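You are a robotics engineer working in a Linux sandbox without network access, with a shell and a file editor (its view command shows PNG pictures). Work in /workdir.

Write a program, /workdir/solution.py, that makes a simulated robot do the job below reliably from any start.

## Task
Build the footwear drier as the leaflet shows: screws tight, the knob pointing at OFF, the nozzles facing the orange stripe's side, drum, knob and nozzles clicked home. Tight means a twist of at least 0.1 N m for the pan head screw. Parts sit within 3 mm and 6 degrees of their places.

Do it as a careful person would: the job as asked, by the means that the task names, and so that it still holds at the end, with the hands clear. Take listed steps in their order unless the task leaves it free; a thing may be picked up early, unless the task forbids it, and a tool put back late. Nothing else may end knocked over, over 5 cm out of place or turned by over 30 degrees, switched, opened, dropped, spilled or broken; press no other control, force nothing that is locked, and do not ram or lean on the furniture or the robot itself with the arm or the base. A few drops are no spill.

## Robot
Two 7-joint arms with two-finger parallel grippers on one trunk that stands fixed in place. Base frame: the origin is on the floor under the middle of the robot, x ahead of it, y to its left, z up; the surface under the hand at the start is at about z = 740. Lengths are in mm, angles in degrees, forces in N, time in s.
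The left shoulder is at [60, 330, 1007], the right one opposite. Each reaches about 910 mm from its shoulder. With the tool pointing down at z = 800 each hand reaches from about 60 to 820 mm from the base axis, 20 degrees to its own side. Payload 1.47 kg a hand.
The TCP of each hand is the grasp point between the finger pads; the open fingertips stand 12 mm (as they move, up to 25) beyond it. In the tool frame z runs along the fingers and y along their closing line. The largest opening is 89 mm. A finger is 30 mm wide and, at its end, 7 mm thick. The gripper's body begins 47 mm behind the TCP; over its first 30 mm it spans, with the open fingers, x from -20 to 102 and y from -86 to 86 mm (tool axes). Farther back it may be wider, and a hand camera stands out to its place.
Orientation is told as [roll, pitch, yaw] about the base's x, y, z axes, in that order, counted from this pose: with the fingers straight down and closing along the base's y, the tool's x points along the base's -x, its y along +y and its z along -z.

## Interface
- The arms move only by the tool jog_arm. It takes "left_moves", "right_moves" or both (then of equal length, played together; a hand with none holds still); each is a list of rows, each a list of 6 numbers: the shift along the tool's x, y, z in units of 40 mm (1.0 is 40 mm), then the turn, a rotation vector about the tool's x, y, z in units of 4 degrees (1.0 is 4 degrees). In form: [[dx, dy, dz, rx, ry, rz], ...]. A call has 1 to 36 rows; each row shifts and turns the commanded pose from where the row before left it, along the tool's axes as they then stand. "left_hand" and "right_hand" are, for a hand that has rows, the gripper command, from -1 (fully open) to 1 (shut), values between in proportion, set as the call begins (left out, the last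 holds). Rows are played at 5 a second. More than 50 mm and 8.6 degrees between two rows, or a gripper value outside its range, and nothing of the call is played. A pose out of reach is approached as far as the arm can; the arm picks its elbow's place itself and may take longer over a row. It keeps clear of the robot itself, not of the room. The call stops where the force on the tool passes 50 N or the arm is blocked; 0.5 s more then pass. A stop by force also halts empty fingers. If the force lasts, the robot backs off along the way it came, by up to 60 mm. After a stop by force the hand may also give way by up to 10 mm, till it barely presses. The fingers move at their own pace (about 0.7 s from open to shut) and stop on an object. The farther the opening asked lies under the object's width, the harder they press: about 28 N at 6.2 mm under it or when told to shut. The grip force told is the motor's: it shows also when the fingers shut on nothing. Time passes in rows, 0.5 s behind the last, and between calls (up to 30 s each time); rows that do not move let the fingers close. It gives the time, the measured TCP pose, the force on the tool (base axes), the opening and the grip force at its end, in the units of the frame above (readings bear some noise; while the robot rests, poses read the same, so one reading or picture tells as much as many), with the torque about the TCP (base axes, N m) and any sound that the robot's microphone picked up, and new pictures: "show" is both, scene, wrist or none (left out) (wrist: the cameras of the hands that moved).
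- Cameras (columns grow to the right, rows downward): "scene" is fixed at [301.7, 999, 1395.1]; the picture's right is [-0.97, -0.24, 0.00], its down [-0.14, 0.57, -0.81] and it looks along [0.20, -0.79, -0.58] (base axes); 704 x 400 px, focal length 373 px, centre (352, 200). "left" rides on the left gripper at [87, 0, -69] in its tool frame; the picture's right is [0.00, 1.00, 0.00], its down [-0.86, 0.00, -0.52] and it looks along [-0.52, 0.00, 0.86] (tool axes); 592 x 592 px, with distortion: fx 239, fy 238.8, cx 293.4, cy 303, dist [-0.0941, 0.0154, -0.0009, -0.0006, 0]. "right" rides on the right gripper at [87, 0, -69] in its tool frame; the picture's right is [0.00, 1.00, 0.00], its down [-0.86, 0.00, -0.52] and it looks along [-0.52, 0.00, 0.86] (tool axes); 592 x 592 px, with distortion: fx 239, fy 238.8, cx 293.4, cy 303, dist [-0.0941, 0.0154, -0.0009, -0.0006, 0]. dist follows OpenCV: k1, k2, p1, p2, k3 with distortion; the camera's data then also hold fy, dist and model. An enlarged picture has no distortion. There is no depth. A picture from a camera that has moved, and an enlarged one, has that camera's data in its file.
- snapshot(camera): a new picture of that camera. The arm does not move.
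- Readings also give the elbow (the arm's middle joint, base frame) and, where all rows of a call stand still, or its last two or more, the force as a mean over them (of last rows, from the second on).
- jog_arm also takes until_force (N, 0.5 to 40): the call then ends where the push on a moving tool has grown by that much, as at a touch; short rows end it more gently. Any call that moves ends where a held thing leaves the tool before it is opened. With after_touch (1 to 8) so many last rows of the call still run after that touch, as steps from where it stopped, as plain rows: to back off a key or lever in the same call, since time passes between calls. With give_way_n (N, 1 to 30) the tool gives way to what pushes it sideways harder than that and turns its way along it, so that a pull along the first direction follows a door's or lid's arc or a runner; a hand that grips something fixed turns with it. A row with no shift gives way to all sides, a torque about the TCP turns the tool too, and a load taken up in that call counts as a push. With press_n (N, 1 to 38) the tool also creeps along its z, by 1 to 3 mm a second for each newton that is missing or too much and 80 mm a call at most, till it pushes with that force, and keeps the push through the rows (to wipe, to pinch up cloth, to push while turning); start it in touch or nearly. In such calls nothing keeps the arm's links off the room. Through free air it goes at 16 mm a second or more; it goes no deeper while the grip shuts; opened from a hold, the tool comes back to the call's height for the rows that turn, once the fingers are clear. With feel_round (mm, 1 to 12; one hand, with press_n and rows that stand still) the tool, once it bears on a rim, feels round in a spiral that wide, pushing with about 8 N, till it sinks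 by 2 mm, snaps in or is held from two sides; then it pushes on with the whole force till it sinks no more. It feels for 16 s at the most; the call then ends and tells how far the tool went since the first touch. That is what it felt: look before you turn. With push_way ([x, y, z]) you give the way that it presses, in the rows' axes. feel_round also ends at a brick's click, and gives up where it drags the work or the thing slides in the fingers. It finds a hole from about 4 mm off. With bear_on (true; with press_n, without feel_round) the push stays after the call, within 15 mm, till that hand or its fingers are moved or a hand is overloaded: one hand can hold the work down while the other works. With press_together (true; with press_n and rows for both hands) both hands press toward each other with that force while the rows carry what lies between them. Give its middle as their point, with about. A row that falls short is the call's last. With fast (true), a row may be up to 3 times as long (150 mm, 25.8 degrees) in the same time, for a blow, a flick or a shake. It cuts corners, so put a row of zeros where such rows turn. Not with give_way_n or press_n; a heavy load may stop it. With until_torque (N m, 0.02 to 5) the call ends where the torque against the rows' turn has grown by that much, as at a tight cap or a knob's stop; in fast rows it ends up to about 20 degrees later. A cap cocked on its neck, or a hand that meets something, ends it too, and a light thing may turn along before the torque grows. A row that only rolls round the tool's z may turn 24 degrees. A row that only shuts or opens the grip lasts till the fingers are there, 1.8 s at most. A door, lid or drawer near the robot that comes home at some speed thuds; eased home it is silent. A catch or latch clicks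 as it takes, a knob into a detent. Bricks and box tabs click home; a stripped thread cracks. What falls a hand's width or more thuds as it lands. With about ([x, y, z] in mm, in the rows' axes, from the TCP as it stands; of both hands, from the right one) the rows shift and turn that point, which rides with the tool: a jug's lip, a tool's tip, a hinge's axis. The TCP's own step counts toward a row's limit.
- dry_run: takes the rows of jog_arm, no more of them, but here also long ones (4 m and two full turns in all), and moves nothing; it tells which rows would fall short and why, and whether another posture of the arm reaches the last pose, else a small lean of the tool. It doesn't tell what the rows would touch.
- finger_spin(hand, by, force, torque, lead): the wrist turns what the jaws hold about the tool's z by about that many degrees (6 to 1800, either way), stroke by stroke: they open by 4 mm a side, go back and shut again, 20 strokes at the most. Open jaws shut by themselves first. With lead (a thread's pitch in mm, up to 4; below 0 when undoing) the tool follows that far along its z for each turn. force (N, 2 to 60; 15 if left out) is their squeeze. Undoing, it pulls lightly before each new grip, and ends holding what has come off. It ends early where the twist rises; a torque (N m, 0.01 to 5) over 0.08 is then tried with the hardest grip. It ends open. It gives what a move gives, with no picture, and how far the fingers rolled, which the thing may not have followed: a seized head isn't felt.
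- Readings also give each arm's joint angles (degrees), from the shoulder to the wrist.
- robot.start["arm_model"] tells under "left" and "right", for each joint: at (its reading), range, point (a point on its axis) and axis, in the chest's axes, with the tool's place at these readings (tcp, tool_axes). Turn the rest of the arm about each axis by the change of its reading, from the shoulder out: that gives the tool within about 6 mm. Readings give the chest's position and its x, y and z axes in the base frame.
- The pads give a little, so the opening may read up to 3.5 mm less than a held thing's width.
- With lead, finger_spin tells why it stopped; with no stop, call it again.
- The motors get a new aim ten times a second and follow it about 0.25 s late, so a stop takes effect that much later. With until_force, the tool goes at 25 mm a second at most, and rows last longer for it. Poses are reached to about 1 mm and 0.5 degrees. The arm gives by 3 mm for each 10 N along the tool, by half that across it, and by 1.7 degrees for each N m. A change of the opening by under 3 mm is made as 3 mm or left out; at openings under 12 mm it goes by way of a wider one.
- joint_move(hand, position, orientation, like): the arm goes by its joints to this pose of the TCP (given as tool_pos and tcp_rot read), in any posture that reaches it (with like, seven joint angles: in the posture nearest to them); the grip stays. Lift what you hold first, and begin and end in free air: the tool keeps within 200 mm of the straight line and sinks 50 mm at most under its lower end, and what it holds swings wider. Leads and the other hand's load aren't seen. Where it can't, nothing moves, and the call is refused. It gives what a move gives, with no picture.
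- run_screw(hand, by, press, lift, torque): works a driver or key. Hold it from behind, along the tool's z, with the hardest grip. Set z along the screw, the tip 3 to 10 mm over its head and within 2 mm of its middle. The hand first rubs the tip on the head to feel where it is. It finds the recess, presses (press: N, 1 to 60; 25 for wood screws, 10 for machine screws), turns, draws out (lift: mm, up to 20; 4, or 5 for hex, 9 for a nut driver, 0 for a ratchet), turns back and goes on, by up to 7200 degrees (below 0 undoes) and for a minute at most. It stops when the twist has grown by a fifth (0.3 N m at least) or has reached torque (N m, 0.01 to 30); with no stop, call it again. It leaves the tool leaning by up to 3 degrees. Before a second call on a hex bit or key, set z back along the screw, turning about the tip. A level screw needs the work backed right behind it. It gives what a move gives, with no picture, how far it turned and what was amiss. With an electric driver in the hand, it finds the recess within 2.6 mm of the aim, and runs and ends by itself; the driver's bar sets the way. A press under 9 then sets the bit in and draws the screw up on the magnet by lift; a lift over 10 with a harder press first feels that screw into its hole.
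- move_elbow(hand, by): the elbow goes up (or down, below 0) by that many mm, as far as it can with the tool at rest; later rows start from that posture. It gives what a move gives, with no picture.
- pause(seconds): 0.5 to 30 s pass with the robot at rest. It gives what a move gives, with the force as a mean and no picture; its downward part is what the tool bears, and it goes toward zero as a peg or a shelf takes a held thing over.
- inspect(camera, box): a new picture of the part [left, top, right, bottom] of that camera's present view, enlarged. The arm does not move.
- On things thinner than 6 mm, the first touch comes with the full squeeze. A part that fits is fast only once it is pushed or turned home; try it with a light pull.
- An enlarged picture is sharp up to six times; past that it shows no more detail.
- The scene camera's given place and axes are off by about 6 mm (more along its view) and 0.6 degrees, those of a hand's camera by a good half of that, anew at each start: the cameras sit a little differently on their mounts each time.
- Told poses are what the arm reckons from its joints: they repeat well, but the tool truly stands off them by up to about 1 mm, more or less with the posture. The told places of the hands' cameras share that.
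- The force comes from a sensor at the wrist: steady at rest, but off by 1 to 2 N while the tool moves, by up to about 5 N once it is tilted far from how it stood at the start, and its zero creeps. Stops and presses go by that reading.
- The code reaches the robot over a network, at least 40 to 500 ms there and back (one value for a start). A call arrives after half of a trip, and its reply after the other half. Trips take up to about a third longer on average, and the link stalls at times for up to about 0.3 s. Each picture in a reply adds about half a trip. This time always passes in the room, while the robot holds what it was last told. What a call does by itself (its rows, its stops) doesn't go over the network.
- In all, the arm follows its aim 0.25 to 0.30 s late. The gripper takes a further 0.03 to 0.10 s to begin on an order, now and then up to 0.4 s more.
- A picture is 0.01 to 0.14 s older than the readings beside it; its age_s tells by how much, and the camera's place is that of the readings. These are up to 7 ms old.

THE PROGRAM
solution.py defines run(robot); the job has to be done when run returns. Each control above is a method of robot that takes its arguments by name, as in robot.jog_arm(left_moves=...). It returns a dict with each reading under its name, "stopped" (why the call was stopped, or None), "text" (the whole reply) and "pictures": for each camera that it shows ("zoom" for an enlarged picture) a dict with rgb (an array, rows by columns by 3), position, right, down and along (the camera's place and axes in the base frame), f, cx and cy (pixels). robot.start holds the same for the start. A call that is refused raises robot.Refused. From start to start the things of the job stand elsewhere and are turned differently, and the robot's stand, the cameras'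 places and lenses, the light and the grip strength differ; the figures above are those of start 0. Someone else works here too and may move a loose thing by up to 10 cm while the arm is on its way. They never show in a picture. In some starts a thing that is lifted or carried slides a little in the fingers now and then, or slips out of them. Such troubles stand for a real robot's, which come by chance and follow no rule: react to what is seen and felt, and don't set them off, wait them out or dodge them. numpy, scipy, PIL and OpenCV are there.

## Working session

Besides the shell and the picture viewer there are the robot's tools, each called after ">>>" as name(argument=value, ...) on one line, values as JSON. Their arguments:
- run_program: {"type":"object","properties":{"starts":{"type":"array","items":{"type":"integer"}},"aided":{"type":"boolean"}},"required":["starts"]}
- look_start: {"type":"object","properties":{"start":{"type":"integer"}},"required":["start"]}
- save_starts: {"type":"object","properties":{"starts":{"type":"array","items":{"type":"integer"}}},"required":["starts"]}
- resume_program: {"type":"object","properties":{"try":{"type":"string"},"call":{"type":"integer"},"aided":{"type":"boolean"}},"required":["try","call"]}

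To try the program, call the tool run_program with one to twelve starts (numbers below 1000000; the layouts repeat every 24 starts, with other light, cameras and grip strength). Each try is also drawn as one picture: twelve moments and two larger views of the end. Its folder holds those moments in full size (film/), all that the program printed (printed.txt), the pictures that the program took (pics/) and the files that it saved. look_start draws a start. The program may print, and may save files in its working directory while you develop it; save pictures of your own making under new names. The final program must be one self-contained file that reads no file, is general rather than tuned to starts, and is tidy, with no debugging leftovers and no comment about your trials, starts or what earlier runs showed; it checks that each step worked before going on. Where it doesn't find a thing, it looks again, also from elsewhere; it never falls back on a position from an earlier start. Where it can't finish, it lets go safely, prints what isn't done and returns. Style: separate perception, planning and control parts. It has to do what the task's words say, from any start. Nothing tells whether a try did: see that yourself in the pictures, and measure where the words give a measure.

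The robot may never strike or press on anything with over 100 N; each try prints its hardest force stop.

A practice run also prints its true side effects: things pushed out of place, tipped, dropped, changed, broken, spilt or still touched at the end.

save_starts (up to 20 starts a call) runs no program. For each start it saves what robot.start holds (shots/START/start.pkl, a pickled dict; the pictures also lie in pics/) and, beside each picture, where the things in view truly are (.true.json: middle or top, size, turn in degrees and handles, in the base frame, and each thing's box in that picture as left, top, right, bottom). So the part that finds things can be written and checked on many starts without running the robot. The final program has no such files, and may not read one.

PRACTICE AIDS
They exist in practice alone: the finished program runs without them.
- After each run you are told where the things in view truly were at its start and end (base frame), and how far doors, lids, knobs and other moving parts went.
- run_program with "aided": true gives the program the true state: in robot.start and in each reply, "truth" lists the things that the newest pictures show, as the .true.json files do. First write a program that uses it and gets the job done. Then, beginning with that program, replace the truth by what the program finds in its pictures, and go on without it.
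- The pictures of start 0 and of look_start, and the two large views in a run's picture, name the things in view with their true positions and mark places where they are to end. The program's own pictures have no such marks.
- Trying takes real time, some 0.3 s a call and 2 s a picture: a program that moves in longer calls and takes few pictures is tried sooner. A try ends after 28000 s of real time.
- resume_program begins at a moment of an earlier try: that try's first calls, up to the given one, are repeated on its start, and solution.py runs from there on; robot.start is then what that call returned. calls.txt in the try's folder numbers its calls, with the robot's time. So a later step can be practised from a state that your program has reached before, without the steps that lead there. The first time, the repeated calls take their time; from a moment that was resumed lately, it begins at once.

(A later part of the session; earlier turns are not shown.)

View /workdir/runs/028_start0/film.png

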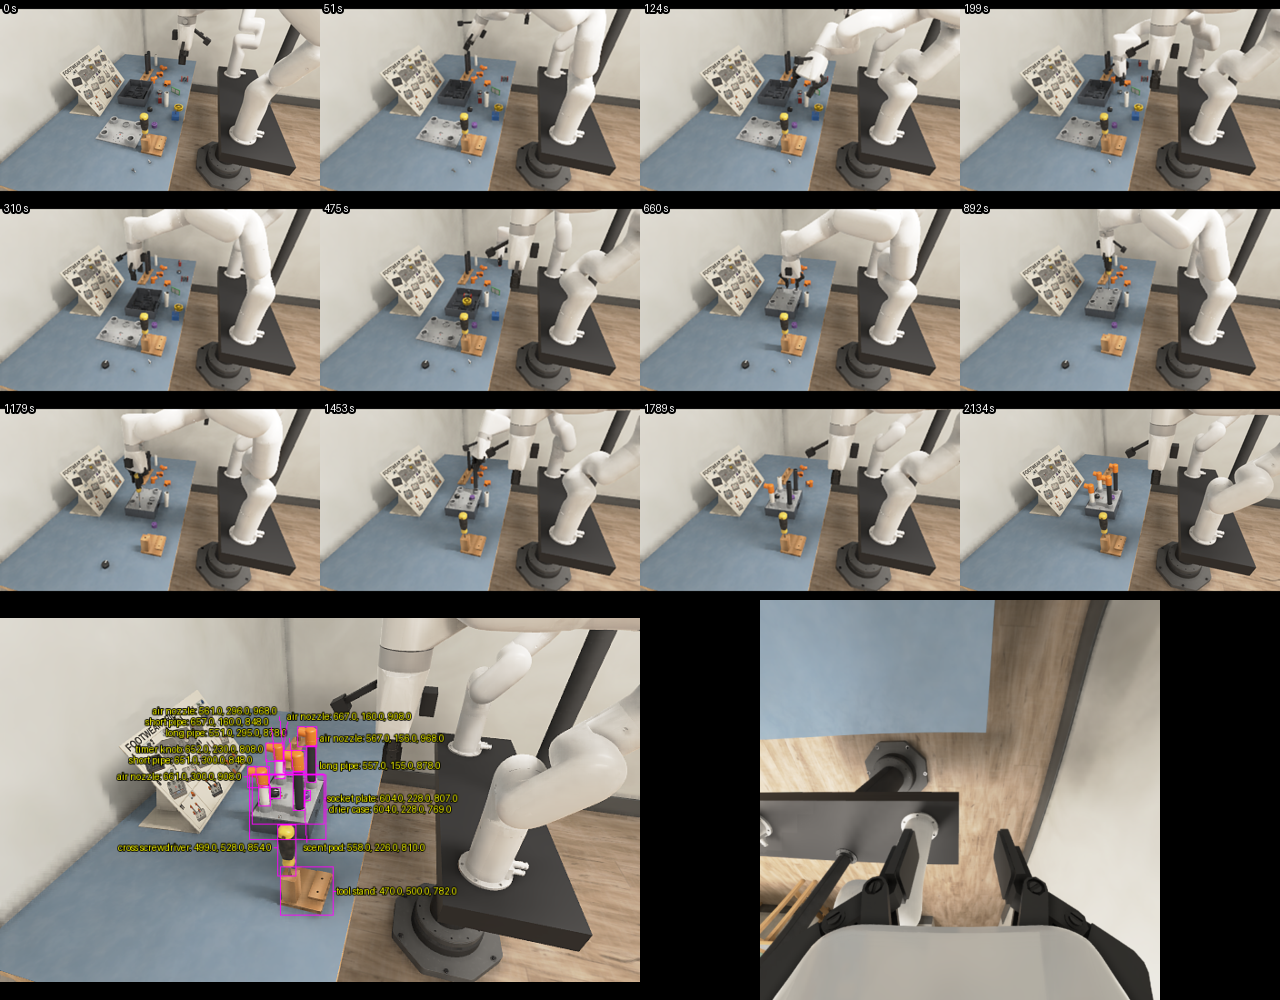

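```bash
cd /workdir && ls runs/028_start0 runs/028_start2 && wc runs/028_start*/log.txt && grep -v '^ *[0-9.]* #[0-9]*    \. ' runs/028_start0/log.txt | cut -c1-170 | head -230
```

```text
runs/028_start0:
calls.txt
d
film
film.png
log.txt
pics
printed.txt
solution.py

runs/028_start2:
calls.txt
d
film
film.png
log.txt
pics
printed.txt
solution.py
  558  9016 51973 runs/028_start0/log.txt
  341  5168 30554 runs/028_start2/log.txt
  899 14184 82527 total
   0.0 #0 STEP 0 take_stock  cpu 3 rss 148
   0.0 #0 SURVEY ()
  86.0 #51  [4s]
  86.0 #51 discover; missing ['screwdriver', 'screw', 'screw'] [15s]
  86.0 #51 EXAMINE screwdriver [494.0, 533.0, 897.0]
 116.9 #58   locate screwdriver 0.55 at [494.0, 531.0, 897.0] d[-0.5, -2.0, -0.2, -0.0, 0.0, -0.0]  
 124.0 #63   locate screwdriver 0.54 at [494.0, 532.0, 897.0] d[0.7, 0.6, 0.3, -0.0, 0.0, -0.0]  
 124.0 #63 EXAMINE screw [514.0, 646.0, 744.0]
 136.4 #68   locate screw 0.70 at [513.0, 646.0, 744.0] d[-1.3, -0.0, -0.0, -3.1, -0.0, 0.0] ERR[-1.2, 0.6, -0.7] tilt 79/79 
 136.4 #68 EXAMINE screw [461.0, 592.0, 744.0]
 143.3 #73   locate screw 0.62 at [461.0, 591.0, 744.0] d[-0.8, -1.0, -0.0, -2.1, -0.0, 0.0] ERR[-1.8, 0.0, -0.3] tilt 79/79 
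 143.3 #73 STEP 1 bring_case_near  cpu 31 rss 339
 143.3 #73 GRASP heater r c2.4 w22 lean 22/22 tw 86/-113 [533.0, 150.0, 785.0]->[494.0, -389.0, 785.0] 
 162.4 #82   locate heater 0.75 at [533.0, 155.0, 759.0] d[1.4, -1.8, 0.0, -0.0, 0.0, -0.0] ERR[0.8, -0.9, -0.4] tilt 0/0 
 168.4 #85   grasped True o 22.0 
 180.2 #91   held heater [0.72, 0.74] d[0.0, 0.2, -0.0, 0.3, 0.1, -0.4] ERR[0.5, 1.3, -0.2] tilt 0/0 
 190.3 #97 GRASP motor r c1.1 w36 lean 0/0 tw 1/-41 [554.0, 75.0, 773.0]->[476.0, -248.0, 773.0] 
 201.2 #103   locate motor 0.74 at [554.0, 73.0, 751.0] d[0.2, -1.5, -0.1, -0.0, 0.0, 0.0] ERR[0.2, -0.9, 0.3] tilt 0/0 
 207.8 #106   grasped True o 35.1 
 214.4 #111   held motor [0.73, 0.73] d[-0.4, 0.2, 0.5, 0.0, -0.9, -0.0] ERR[-1.8, 0.7, 0.2] tilt 1/0 
 224.8 #117 GRASP knob l c2.6 w31 lean 0/0 tw -20/0 [555.0, 266.0, 770.0]->[626.0, 646.0, 770.0] 
 242.4 #127   locate knob 0.73 at [564.0, 260.0, 750.0] d[-1.1, -0.3, 0.1, -0.0, -0.0, -0.3] ERR[-0.9, 0.2, 0.9] tilt 0/0 yaw+0 
 249.3 #130   grasped True o 32.1 
 256.6 #135   held knob [0.76, 0.76] d[0.2, -0.2, -0.0, 0.1, -0.1, -0.1] ERR[-0.3, -1.2, 0.5] tilt 0/0 yaw+0 
 266.8 #141 GRASP case l c0.8 w4 lean 0/0 tw 10/2 [648.0, 244.0, 790.0]->[558.0, 334.0, 790.0] 
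 277.9 #146   locate case 0.64 at [691.0, 136.0, 759.0] d[-1.1, -1.4, -0.1, -0.0, -0.0, -0.0] ERR[-1.0, -1.0, -0.6] tilt 0/0 yaw+0 
 283.9 #149   grasped True o 4.1 
 283.9 #149  drag [693.0, 137.0] [603.0, 227.0] 0
 300.4 #160 EXAMINE case [602.0, 227.0, 760.0]
 306.6 #166   locate case 0.68 at [602.0, 227.0, 760.0] d[-0.0, -0.0, -0.0, -0.0, -0.0, -0.0] ERR[-0.6, -0.3, 0.5] tilt 0/0 yaw+0 
 306.6 #166 STEP 2 install motor cpu 43 rss 339
 306.6 #166  plan ok 
 306.6 #166 GRASP motor l c2.5 w36 lean 11/11 tw -7/74 [480.0, -254.0, 778.0]->[596.0, 232.0, 786.0] FINAL
 319.5 #174   locate motor 0.79 at [477.0, -248.0, 751.0] d[0.5, 0.2, -0.0, -0.0, -0.0, -0.0] ERR[-1.4, 1.2, 0.5] tilt 0/0 
 326.0 #177   grasped True o 35.6 
 333.8 #182   held motor [0.76, 0.78] d[0.1, -0.2, 0.1, 0.3, 0.9, -0.0] ERR[-0.8, -1.6, -0.2] tilt 1/0 
 333.8 #182     refit case 0.53 d[0.5, -0.9, 0.2, 0.0, -0.0, -0.0] ERR[-0.1, -1.2, 0.6] tilt 0/0 yaw+0 
 333.8 #182  insert: tool z at place 787.8 entry 7.5 loose 0.0 idle -1.2
 349.7 #192     refit case 0.57 d[-0.1, 0.4, -0.0, 0.0, -0.0, 0.0] ERR[-0.2, -0.8, 0.6] tilt 0/0 yaw+0 
 349.7 #192   measure motor [0.57, 0.77] d[-0.5, 0.5, 0.3, -0.4, 0.5, 0.0] ERR[-0.6, -1.1, 0.9] tilt 0/0 
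 349.7 #192 STEP 3 snap_on drum cpu 44 rss 339
 349.7 #192  plan ok 
 349.7 #192 GRASP drum l c2.1 w52 lean 0/0 tw -24/-1 [403.0, 203.0, 765.0]->[592.0, 227.0, 797.0] FINAL
 359.1 #198   locate drum 0.82 at [403.0, 203.0, 747.0] d[-0.3, 0.0, 0.1, 0.0, 0.0, 0.0] ERR[-0.3, 0.8, 0.4] tilt 0/0 
 365.3 #201   grasped True o 51.7 
 371.9 #207   held drum [0.85, 0.85] d[-0.5, -0.1, 0.4, -0.0, -0.5, 0.0] ERR[-1.4, 0.0, -0.2] tilt 0/0 
 371.9 #207     refit case 0.55 d[-0.2, 0.4, 0.2, -0.0, -0.0, 0.1] ERR[-0.4, -0.3, 0.8] tilt 0/0 yaw+0 
 371.9 #207     refit motor 0.65 d[0.1, 0.4, -0.0, 0.0, -0.0, 0.0] ERR[-0.0, -0.9, 0.6] tilt 0/0 
 371.9 #207  insert: tool z at place 795.6 entry 9.0 loose 1.0 idle -0.5
 388.0 #217     refit case 0.56 d[0.2, 0.2, -0.4, 0.0, -0.0, 0.0] ERR[-0.2, -0.2, 0.4] tilt 0/0 yaw+0 
 388.0 #217     refit motor 0.0 d[0.2, 0.2, -0.4, 0.0, -0.0, 0.0] ERR[0.2, 0.3, 0.2] tilt 0/0 
 388.0 #217   measure drum [0.56, 0.0, 0.85] d[-0.3, 0.1, 0.1, 0.1, 0.3, 0.0] ERR[-0.3, 0.2, 0.7] tilt 0/0 
 388.0 #217  click drum
 411.3 #231     refit case 0.59 d[-0.3, -0.0, 0.0, -0.0, -0.0, -0.0] ERR[-0.5, -0.2, 0.4] tilt 0/0 yaw+0 
 411.3 #231     refit motor 0.0 d[-0.3, -0.0, 0.0, -0.0, -0.0, -0.0] ERR[-0.1, -0.7, 0.2] tilt 0/0 
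 411.3 #231   measure drum [0.59, 0.0, 0.87] d[-0.4, 0.2, 0.1, 0.3, 0.3, -0.0] ERR[-0.7, -0.6, 0.3] tilt 0/0 
 411.3 #231 STEP 4 install heater cpu 45 rss 339
 411.3 #231  plan ok 
 411.3 #231 GRASP heater l c0.9 w50 lean 0/0 tw -24/-71 [415.0, -131.0, 784.0]->[606.0, 170.0, 792.0] FINAL
 421.5 #238   locate heater 0.78 at [415.0, -130.0, 760.0] d[-0.3, 1.2, 0.0, 0.0, 0.0, -0.6] ERR[-0.9, 0.5, -0.0] tilt 0/0 
 427.8 #241   grasped True o 50.0 
 434.6 #246   held heater [0.74, 0.73] d[-0.0, 0.5, 0.3, -0.2, 0.5, 0.1] ERR[0.2, 1.5, -0.2] tilt 0/0 
 434.6 #246     refit case 0.64 d[0.6, 1.2, 0.2, 0.0, -0.0, -0.0] ERR[0.1, 1.0, 0.6] tilt 0/0 yaw+0 
 434.6 #246  insert: tool z at place 791.8 entry 14.0 loose 0.0 idle -0.9
 451.4 #256     refit case 0.6 d[0.1, 0.3, -0.2, -0.0, -0.0, 0.0] ERR[0.2, 1.3, 0.4] tilt 0/0 yaw+0 
 451.4 #256   measure heater [0.6, 0.81] d[0.2, -0.4, 0.3, -0.1, -0.8, 0.0] ERR[-0.1, 0.7, 0.4] tilt 0/0 
 451.4 #256 STEP 5 install heater cpu 46 rss 339
 451.4 #256  plan ok [3s]
 451.4 #256 GRASP heater r c3.2 w50 lean 0/0 tw 23/-63 [496.0, -396.0, 778.0]->[476.0, -188.0, 778.0] 
 468.8 #264   locate heater 0.78 at [496.0, -398.0, 760.0] d[-0.2, -2.0, 0.0, -0.0, -0.0, 0.2] ERR[-0.1, -1.0, 0.0] tilt 0/0 
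 475.2 #267   grasped True o 50.0 
 480.9 #272   held heater [0.7, 0.76] d[-0.3, 0.4, 0.3, 0.1, -0.3, -0.0] ERR[-1.1, 1.5, 0.3] tilt 0/0 
 491.4 #278  plan ok 
 491.4 #278 GRASP heater l c1.0 w50 lean 11/11 tw 8/-99 [474.0, -186.0, 784.0]->[601.0, 290.0, 792.0] FINAL
 509.6 #288   locate heater 0.77 at [477.0, -189.0, 760.0] d[0.7, -1.2, -0.0, 0.0, 0.0, -0.1] ERR[-0.3, 0.9, -0.0] tilt 0/0 
 516.0 #291   grasped True o 50.0 
 526.1 #298   held heater [0.76, 0.77] d[-0.0, 0.1, -0.0, -0.0, -0.3, 0.1] ERR[0.3, 1.6, -0.2] tilt 0/0 
 526.1 #298     refit case 0.57 d[0.1, -0.6, 0.4, 0.0, -0.0, -0.0] ERR[0.2, 0.7, 0.8] tilt 0/0 yaw+0 
 526.1 #298  insert: tool z at place 792.1 entry 14.0 loose 0.0 idle -1.0
 543.7 #308     refit case 0.61 d[0.0, -0.3, -0.6, 0.0, 0.0, 0.0] ERR[0.2, 0.4, 0.3] tilt 0/0 yaw+0 
 543.7 #308   measure heater [0.61, 0.83] d[0.2, -0.4, -0.3, 0.3, 0.1, 0.0] ERR[-0.2, 0.2, 0.0] tilt 0/0 
 543.7 #308 STEP 6 install filter cpu 51 rss 339
 543.7 #308  plan ok 
 543.7 #308 GRASP filter l c1.4 w70 lean 0/0 tw -82/14 [446.0, 39.0, 782.0]->[553.0, 226.0, 789.0] FINAL
 551.5 #314   locate filter 0.78 at [452.0, 47.0, 761.0] d[1.2, 0.4, 0.0, -0.0, -0.0, 0.1] ERR[0.9, 0.9, 0.8] tilt 0/0 
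 558.2 #317   grasped True o 69.6 
 566.3 #322   held filter [0.76, 0.76] d[-0.2, -0.2, 0.2, -0.4, -0.1, 0.1] ERR[-1.7, -0.7, 0.4] tilt 0/0 
 566.3 #322     refit case 0.57 d[-0.4, -0.8, 0.3, 0.0, 0.0, -0.0] ERR[-0.2, -0.4, 0.6] tilt 0/0 yaw+0 
 566.3 #322  insert: tool z at place 790.2 entry 14.5 loose 0.0 idle -0.2
 585.4 #333     refit case 0.54 d[-0.3, 0.1, 0.0, 0.0, -0.0, -0.0] ERR[-0.4, -0.3, 0.7] tilt 0/0 yaw+0 
 585.4 #333   measure filter [0.54, 0.8] d[0.3, 0.2, 2.1, 1.0, -0.4, -0.0] ERR[0.2, 0.1, 1.7] tilt 1/1 
 585.4 #333 STEP 7 install timer cpu 52 rss 339
 585.4 #333  plan ok 
 585.4 #333 GRASP timer l c1.4 w40 lean 0/0 tw 15/12 [407.0, 291.0, 781.0]->[652.0, 230.0, 789.0] FINAL
 592.5 #339   locate timer 0.67 at [406.0, 290.0, 759.0] d[-0.7, -1.1, -0.0, 0.0, 0.0, 0.3] ERR[-1.1, -0.3, 0.6] tilt 0/0 
 598.5 #342   grasped True o 40.0 
 604.4 #347   held timer [0.64, 0.71] d[-1.1, -0.2, 0.4, -0.2, 1.3, -0.1] ERR[-1.6, 0.1, 0.3] tilt 1/0 
 604.4 #347     refit case 0.57 d[-0.6, 0.2, 0.1, -0.0, -0.0, -0.1] ERR[-1.0, -0.1, 0.8] tilt 0/0 yaw+0 
 604.4 #347  insert: tool z at place 788.4 entry 9.0 loose 0.0 idle -0.6
 620.2 #357     refit case 0.55 d[0.3, -0.3, -0.3, -0.0, -0.0, -0.1] ERR[-0.7, -0.4, 0.5] tilt 0/0 yaw+0 
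 620.2 #357   measure timer [0.55, 0.72] d[0.3, -0.0, 0.9, 0.7, 0.1, -0.1] ERR[-0.7, -0.1, 1.6] tilt 0/0 
 620.2 #357 STEP 8 install plate cpu 53 rss 339
 620.2 #357  plan ok 
 620.2 #357 GRASP plate l c2.3 w38 lean 0/0 tw -8/-74 [661.0, 413.0, 772.0]->[559.0, 214.0, 824.0] FINAL
 627.5 #363   locate plate 0.70 at [650.0, 456.0, 748.0] d[-0.4, -0.9, 0.6, 0.0, -0.0, -0.1] ERR[-0.3, -0.6, 0.4] tilt 0/0 yaw+0 
 633.8 #366   grasped True o 37.9 
 640.9 #370   held plate [0.79, 0.79] d[-0.1, 0.3, 0.5, -0.1, 0.0, -0.0] ERR[0.1, 0.8, 0.4] tilt 0/0 yaw+0 
 640.9 #370     refit case 0.55 d[0.7, -0.1, -0.1, 0.0, -0.0, 0.3] ERR[0.0, -0.4, 0.4] tilt 0/0 yaw+0 
 640.9 #370  insert: tool z at place 824.1 entry 7.0 loose 0.0 idle -2.5
 657.6 #381     refit case 0.72 d[-0.1, 0.9, -0.6, -0.0, 0.0, -0.2] ERR[-0.0, 0.5, -0.2] tilt 0/0 yaw+0 
 657.6 #381   measure plate [0.72, 0.8] d[0.1, 0.7, 0.7, -0.0, -0.1, -0.3] ERR[0.1, 0.3, 0.6] tilt 0/0 yaw+0 
 657.6 #381 STEP 9 install screw cpu 55 rss 339
 657.6 #381  plan ok 
 657.6 #381 GRASP screw l c8.1 w11 lean 56/22 tw -149/-49 [449.0, 605.0, 768.0]->[609.0, 113.0, 827.0] FINAL
 669.8 #388   locate screw 0.63 at [461.0, 591.0, 744.0] d[0.3, 0.2, 0.0, 0.2, -0.0, -0.0] ERR[-1.4, 0.3, -0.3] tilt 79/79 
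 679.3 #393   grasped True o 10.8 
 690.4 #399   held screw [0.66, 0.67] d[0.1, 0.1, 0.1, -0.7, -0.4, -0.0] ERR[-0.9, 0.8, 0.7] tilt 0/3 
 690.4 #399     refit case 0.68 d[-0.2, -0.3, 0.9, 0.0, 0.0, 0.1] ERR[-0.3, 0.1, 0.7] tilt 0/0 yaw+0 
 690.4 #399     refit plate 0.82 d[0.0, 0.1, 1.2, 0.0, 0.0, -0.1] ERR[-0.0, 0.6, 0.5] tilt 0/0 yaw+0 
 690.4 #399  insert: tool z at place 816.5 entry 16.0 loose 6.0 idle -0.2
 702.6 #408     refit case 0.63 d[0.1, 0.1, -0.4, 0.0, 0.0, 0.0] ERR[-0.2, 0.2, 0.3] tilt 0/0 yaw+0 
 702.6 #408     refit plate 0.83 d[0.0, -0.1, -0.2, -0.0, 0.0, 0.0] ERR[0.0, 0.5, 0.3] tilt 0/0 yaw+0 
 702.6 #408   measure screw [0.63, 0.83, 0.74] d[0.4, 0.0, 0.2, 0.0, 0.4, 0.0] ERR[-0.6, 0.7, 0.8] tilt 0/0 
 702.6 #408 STEP 10 install screw cpu 57 rss 339
 702.6 #408  plan ok 
 702.6 #408 GRASP screw l c10.9 w11 lean 0/0 tw -55/-92 [508.0, 648.0, 768.0]->[630.0, 522.0, 768.0] 
 713.1 #411 TROUBLE the left arm fell 2 mm short: out of reach
 713.1 #411  plan ok 
 713.1 #411 GRASP screw l c11.2 w11 lean 0/0 tw 124/87 [508.0, 648.0, 768.0]->[630.0, 522.0, 768.0] 
 724.4 #415 TROUBLE the left arm fell 2 mm short: out of reach
 724.4 #415  plan ok 
 724.4 #415 GRASP screw l c12.4 w11 lean 0/0 tw -55/-92 [508.0, 648.0, 768.0]->[630.0, 522.0, 768.0] 
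 736.1 #421   locate screw 0.65 at [514.0, 646.0, 744.0] d[0.5, -0.1, -0.0, -1.5, -0.0, 0.0] ERR[-0.7, 0.5, -0.8] tilt 79/79 
 742.0 #424   grasped True o 10.8 
 748.6 #429   held screw [0.67, 0.64] d[0.0, 0.6, 0.5, 1.4, -0.0, -0.0] ERR[-0.3, 1.6, -0.3] tilt 79/79 
 759.6 #435  plan ok 
 759.6 #435 GRASP screw l c6.8 w11 lean 56/22 tw 135/54 [637.0, 499.0, 768.0]->[604.0, 343.0, 828.0] FINAL
 775.0 #442   locate screw 0.67 at [633.0, 513.0, 745.0] d[1.5, -2.5, -0.0, 3.5, -0.0, -0.0] ERR[0.8, -1.1, 0.5] tilt 79/79 
 784.9 #447   grasped True o 10.4 
 792.0 #452   held screw [0.74, 0.75] d[-0.3, 0.0, -0.2, 1.2, 0.7, -0.0] ERR[0.6, -0.6, 2.0] tilt 1/3 
 792.0 #452     refit case 0.66 d[-0.1, -1.4, -0.3, 0.0, -0.0, -0.7] ERR[-0.3, -1.2, 0.0] tilt 0/0 yaw+0 
 792.0 #452     refit plate 0.76 d[-0.1, -2.0, 0.7, 0.0, -0.0, -0.2] ERR[-0.1, -1.5, 1.0] tilt 0/0 yaw+0 
 792.0 #452  insert: tool z at place 816.9 entry 16.0 loose 6.0 idle -0.8
 804.4 #461     refit case 0.67 d[0.4, 0.3, -0.3, 0.0, -0.0, -0.0] ERR[0.0, -0.9, -0.3] tilt 0/0 yaw+0 
 804.4 #461     refit plate 0.75 d[-0.2, 0.1, -0.1, 0.0, -0.0, 0.1] ERR[-0.3, -1.4, 0.8] tilt 0/0 yaw+0 
 804.4 #461   measure screw [0.67, 0.75, 0.73] d[-0.2, -0.0, -0.7, 0.3, -0.8, 0.0] ERR[-0.0, -1.6, 0.3] tilt 0/0 
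 804.4 #461 STEP 11 tighten screw cpu 61 rss 341
 804.4 #461 GRASP screwdriver l c0.0 w32 lean 0/0 tw 5/7 [495.0, 534.0, 932.0]->[608.0, 131.0, 995.0] FINAL
 812.2 #467     refit jig 0.76 d[-0.4, -1.6, -0.5, -0.0, -0.0, 0.1]  
 812.2 #467     refit screwdriver 0.63 d[-1.0, -2.2, -0.5, 0.3, -0.2, 0.0]  
 818.6 #470   grasped True o 33.2 
 826.4 #475   held screwdriver [0.64, 0.66] d[-0.8, 0.1, 0.4, 0.3, 0.3, 0.0]  
 826.4 #475     refit case 0.74 d[-0.1, 0.9, -0.6, 0.0, 0.0, 0.5] ERR[-0.1, 0.1, -0.9] tilt 0/0 yaw+0 
 826.4 #475     refit plate 0.78 d[-0.5, 1.4, -0.6, -0.0, 0.0, 0.1] ERR[-0.7, -0.0, 0.3] tilt 0/0 yaw+0 
 826.4 #475   measure screw [0.74, 0.78, 0.71] d[-0.8, 0.9, -2.6, -1.8, -0.1, 0.0] ERR[-1.9, -0.3, -1.3] tilt 1/0 
 964.2 #489   held screwdriver [0.61, 0.64] d[0.1, 1.8, -0.4, 0.1, 1.4, 0.0]  
 964.2 #489     refit case 0.56 d[1.9, 1.3, 0.9, 0.0, -0.0, -0.0] ERR[1.8, 1.4, 0.1] tilt 0/0 yaw+0 
 964.2 #489     refit plate 0.75 d[1.1, -0.1, 0.3, -0.0, -0.0, -0.1] ERR[0.4, -0.1, 0.5] tilt 0/0 yaw+0 
 964.2 #489   measure screw [0.56, 0.75, 0.59] d[1.0, -0.7, -5.2, 0.1, -0.6, -0.0] ERR[-0.7, -0.6, -4.9] tilt 0/0 
 964.2 #489 STEP 12 tighten screw cpu 62 rss 341
 975.5 #496   held screwdriver [0.62, 0.64] d[0.3, 0.2, -0.0, 0.1, -0.3, -0.0]  
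 975.5 #496     refit jig 0.66 d[-0.4, -0.0, -0.3, -0.0, -0.0, -0.2]  
 975.5 #496  insert: tool z at place 930.7 entry 73.0 loose 0.0 idle -1.2
1001.4 #507     refit jig 0.74 d[1.8, 0.4, 0.4, -0.0, 0.0, 0.9]  
1001.4 #507   measure screwdriver [0.74, 0.61] d[2.0, 1.0, -0.6, -0.4, 0.6, 0.0]  
1001.4 #507 GRASP screwdriver l c0.0 w32 lean 0/0 tw 6/2 [495.0, 533.0, 931.0]->[601.0, 324.0, 995.0] FINAL
1006.1 #513     refit jig 0.75 d[-0.1, -0.0, -0.1, -0.0, -0.0, 0.0]  
1006.1 #513     refit screwdriver 0.61 d[0.8, 0.3, -0.1, -0.4, 0.5, 0.0]  
1012.4 #516   grasped True o 33.2 
1018.1 #521   held screwdriver [0.67, 0.67] d[-0.7, -0.4, 0.2, 0.2, 0.4, -0.0]  
1018.1 #521     refit case 0.71 d[-1.5, -2.7, -1.6, 0.0, -0.0, -0.3] ERR[0.3, -1.3, -1.5] tilt 0/0 yaw+0 
1018.1 #521     refit plate 0.75 d[-1.3, -1.0, -1.3, 0.0, -0.0, 0.0] ERR[-0.9, -1.2, -0.8] tilt 0/0 yaw+0 
1018.1 #521   measure screw [0.71, 0.75, 0.78] d[-2.2, -0.3, -2.2, -1.4, 1.5, 0.0] ERR[-1.5, -0.7, -2.2] tilt 1/0 
1191.7 #532   held screwdriver [0.6, 0.64] d[-0.6, -1.2, -0.3, 0.3, 1.1, 0.0]  
1191.7 #532     refit case 0.53 d[-0.7, -0.4, 1.2, -0.0, -0.0, -0.6] ERR[-0.4, -1.7, -0.2] tilt 0/0 yaw-1 
1191.7 #532     refit plate 0.74 d[0.2, -0.1, 0.8, 0.0, -0.0, 0.0] ERR[-0.6, -1.3, 0.1] tilt 0/0 yaw+0 
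1191.7 #532   measure screw [0.53, 0.74, 0.68] d[0.5, -0.3, 1.0, 0.6, -0.7, 0.0] ERR[-0.3, -1.6, -0.8] tilt 0/0 
1199.1 #538   held screwdriver [0.68, 0.68] d[-1.1, -0.8, -0.1, 0.0, 1.1, 0.0]  
1199.1 #538     refit jig 0.64 d[-0.4, 0.3, -0.2, -0.0, -0.0, 0.0]  
1199.1 #538  insert: tool z at place 931.0 entry 73.0 loose 0.0 idle -1.4
1225.3 #549     refit jig 0.75 d[-0.2, -1.1, 0.2, -0.0, 0.0, -0.3]  
1225.3 #549   measure screwdriver [0.75, 0.63] d[-1.8, -1.3, -1.4, -0.5, -1.1, -0.0]  
1225.3 #549 GRASP screwdriver l c0.0 w32 lean 0/0 tw 5/3 [495.0, 532.0, 931.0]->[599.0, 323.0, 994.0] FINAL
1230.0 #555     refit jig 0.76 d[0.2, -0.1, 0.0, -0.0, -0.0, -0.0]  
1230.0 #555     refit screwdriver 0.37 d[-0.6, -0.0, 0.0, -0.1, -0.4, -0.0]  
1236.5 #558   grasped True o 33.2 
1242.4 #563   held screwdriver [0.66, 0.65] d[-0.7, -0.8, 0.5, -0.2, 0.0, -0.0]  
1242.4 #563     refit case 0.75 d[0.8, -0.0, -0.2, -0.0, -0.0, 0.9] ERR[0.4, -1.7, -0.4] tilt 0/0 yaw+0 
1242.4 #563     refit plate 0.76 d[-0.1, 0.6, -0.2, -0.0, 0.0, 0.1] ERR[-0.7, -0.7, -0.1] tilt 0/0 yaw+0 
1242.4 #563   measure screw [0.75, 0.76, 0.67] d[-0.2, 1.2, -0.5, 0.2, 1.4, 0.0] ERR[-0.4, -0.5, -1.3] tilt 1/0 
1284.0 #571   held screwdriver [0.68, 0.67] d[-0.6, 0.0, 0.0, 0.2, 0.5, -0.0]  
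1284.0 #571     refit case 0.7 d[-0.3, -0.8, 0.0, -0.0, 0.0, -0.0] ERR[0.1, -2.5, -0.4] tilt 0/0 yaw+0 
1284.0 #571     refit plate 0.77 d[-0.3, -0.4, 0.0, -0.0, 0.0, -0.1] ERR[-1.0, -1.1, -0.1] tilt 0/0 yaw+0 
1284.0 #571   measure screw [0.7, 0.77, 0.73] d[-0.8, 0.1, -3.2, -2.1, 1.1, -0.0] ERR[-1.7, -0.7, -3.3] tilt 2/0 
1284.0 #571 STEP 13 install screwdriver cpu 66 rss 341
1291.2 #577   held screwdriver [0.71, 0.7] d[-0.0, -0.0, -0.1, 0.1, 0.1, -0.0]  
1291.2 #577     refit jig 0.63 d[-0.1, -0.4, -0.2, -0.0, -0.0, -0.3]  
1291.2 #577  insert: tool z at place 930.3 entry 73.0 loose 0.0 idle -0.7
1317.2 #588     refit jig 0.73 d[1.1, 1.1, 0.3, -0.0, -0.0, -1.0]  
1317.2 #588   measure screwdriver [0.73, 0.62] d[2.2, -1.3, -0.7, 0.8, 0.4, -0.0]  
1317.2 #588 STEP 14 install pod cpu 66 rss 341
1317.2 #588  plan ok 
1317.2 #588 GRASP pod l c1.6 w30 lean 0/0 tw -106/0 [501.0, 383.0, 778.0]->[558.0, 225.0, 836.0] FINAL
1326.7 #593   locate pod 0.71 at [502.0, 383.0, 753.0] d[0.6, 0.7, 0.1, 0.0, -0.0, -0.0] ERR[-0.0, 1.3, 0.3] tilt 0/0 
1332.5 #596   grasped True o 29.3 
1339.5 #601   held pod [0.77, 0.79] d[-0.6, -0.1, 0.4, 0.0, -0.4, -0.0] ERR[-1.3, -0.4, 0.5] tilt 0/0 
1339.5 #601     refit case 0.71 d[-2.4, 1.3, -0.2, 0.0, 0.0, 0.0] ERR[-2.3, -1.2, -0.5] tilt 0/0 yaw+0 
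1339.5 #601     refit plate 0.37 d[-2.2, 0.9, -0.2, -0.0, 0.0, -0.9] ERR[-3.2, -0.2, -0.3] tilt 0/0 yaw-1 
1339.5 #601  insert: tool z at place 834.6 entry 9.0 loose 0.0 idle -0.2
1359.0 #612     refit case 0.7 d[2.5, 0.4, -0.6, -0.0, 0.0, -0.0] ERR[0.2, -0.8, -1.1] tilt 0/0 yaw+0 
1359.0 #612     refit plate 0.7 d[2.5, -0.1, 0.2, 0.0, 0.0, 1.0] ERR[-0.7, -0.3, -0.1] tilt 0/0 yaw+0 
1359.0 #612   measure pod [0.7, 0.7, 0.74] d[2.3, -1.1, 2.0, -0.2, -0.2, 0.0] ERR[0.1, -0.5, 1.7] tilt 0/0 
1359.0 #612 STEP 15 snap_on knob cpu 68 rss 341
1359.0 #612  plan ok 
1359.0 #612 GRASP knob l c1.6 w31 lean 0/0 tw 45/-2 [636.0, 652.0, 769.0]->[652.0, 229.0, 828.0] FINAL
1367.8 #618   locate knob 0.70 at [637.0, 651.0, 749.0] d[1.0, -0.5, -0.0, 0.0, -0.0, 0.3] ERR[-0.1, -1.5, 0.3] tilt 0/0 yaw+0 
1374.5 #621   grasped True o 30.8 
1381.7 #626   held knob [0.71, 0.71] d[-0.3, -0.2, 0.2, 0.4, -0.1, -0.1] ERR[-1.4, -0.1, 0.3] tilt 0/0 yaw+0 
1381.7 #626     refit case 0.65 d[-3.3, 0.2, 0.5, -0.0, 0.0, -0.2] ERR[-3.1, -0.6, -0.6] tilt 0/0 yaw+0 
1381.7 #626     refit timer 0.58 d[-3.6, -0.2, 0.6, -0.0, -0.0, -0.2] ERR[-3.5, -2.0, -0.5] tilt 0/0 
1381.7 #626  insert: tool z at place 826.9 entry 13.0 loose 0.9 idle -0.4
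1401.4 #637     refit case 0.57 d[1.0, 1.5, 1.3, -0.0, 0.0, -0.4] ERR[-2.1, 0.9, 0.7] tilt 0/0 yaw-1 
1401.4 #637     refit timer 0.0 d[1.0, 1.1, 1.3, -0.0, 0.0, -0.4] ERR[-2.5, 0.2, 0.8] tilt 0/0 
1401.4 #637   measure knob [0.57, 0.0, 0.66] d[1.2, 0.5, 0.7, 0.4, -0.6, -0.2] ERR[-1.3, -0.5, -0.4] tilt 0/0 yaw+0 
1401.4 #637  click knob
1421.9 #651     refit case 0.62 d[-0.2, -1.3, -1.5, -0.0, 0.0, 0.4] ERR[-2.3, -0.4, -0.8] tilt 0/0 yaw+0 
1421.9 #651     refit timer 0.0 d[-0.2, -1.0, -1.5, -0.0, 0.0, 0.4] ERR[-2.7, -0.8, -0.6] tilt 0/0 
1421.9 #651   measure knob [0.62, 0.0, 0.68] d[0.4, 0.3, -1.2, 0.5, 1.1, -0.3] ERR[-2.0, -0.2, -0.8] tilt 1/0 yaw+0 
1421.9 #651 STEP 16 install long pipe cpu 69 rss 341
1421.9 #651  plan ok 
```

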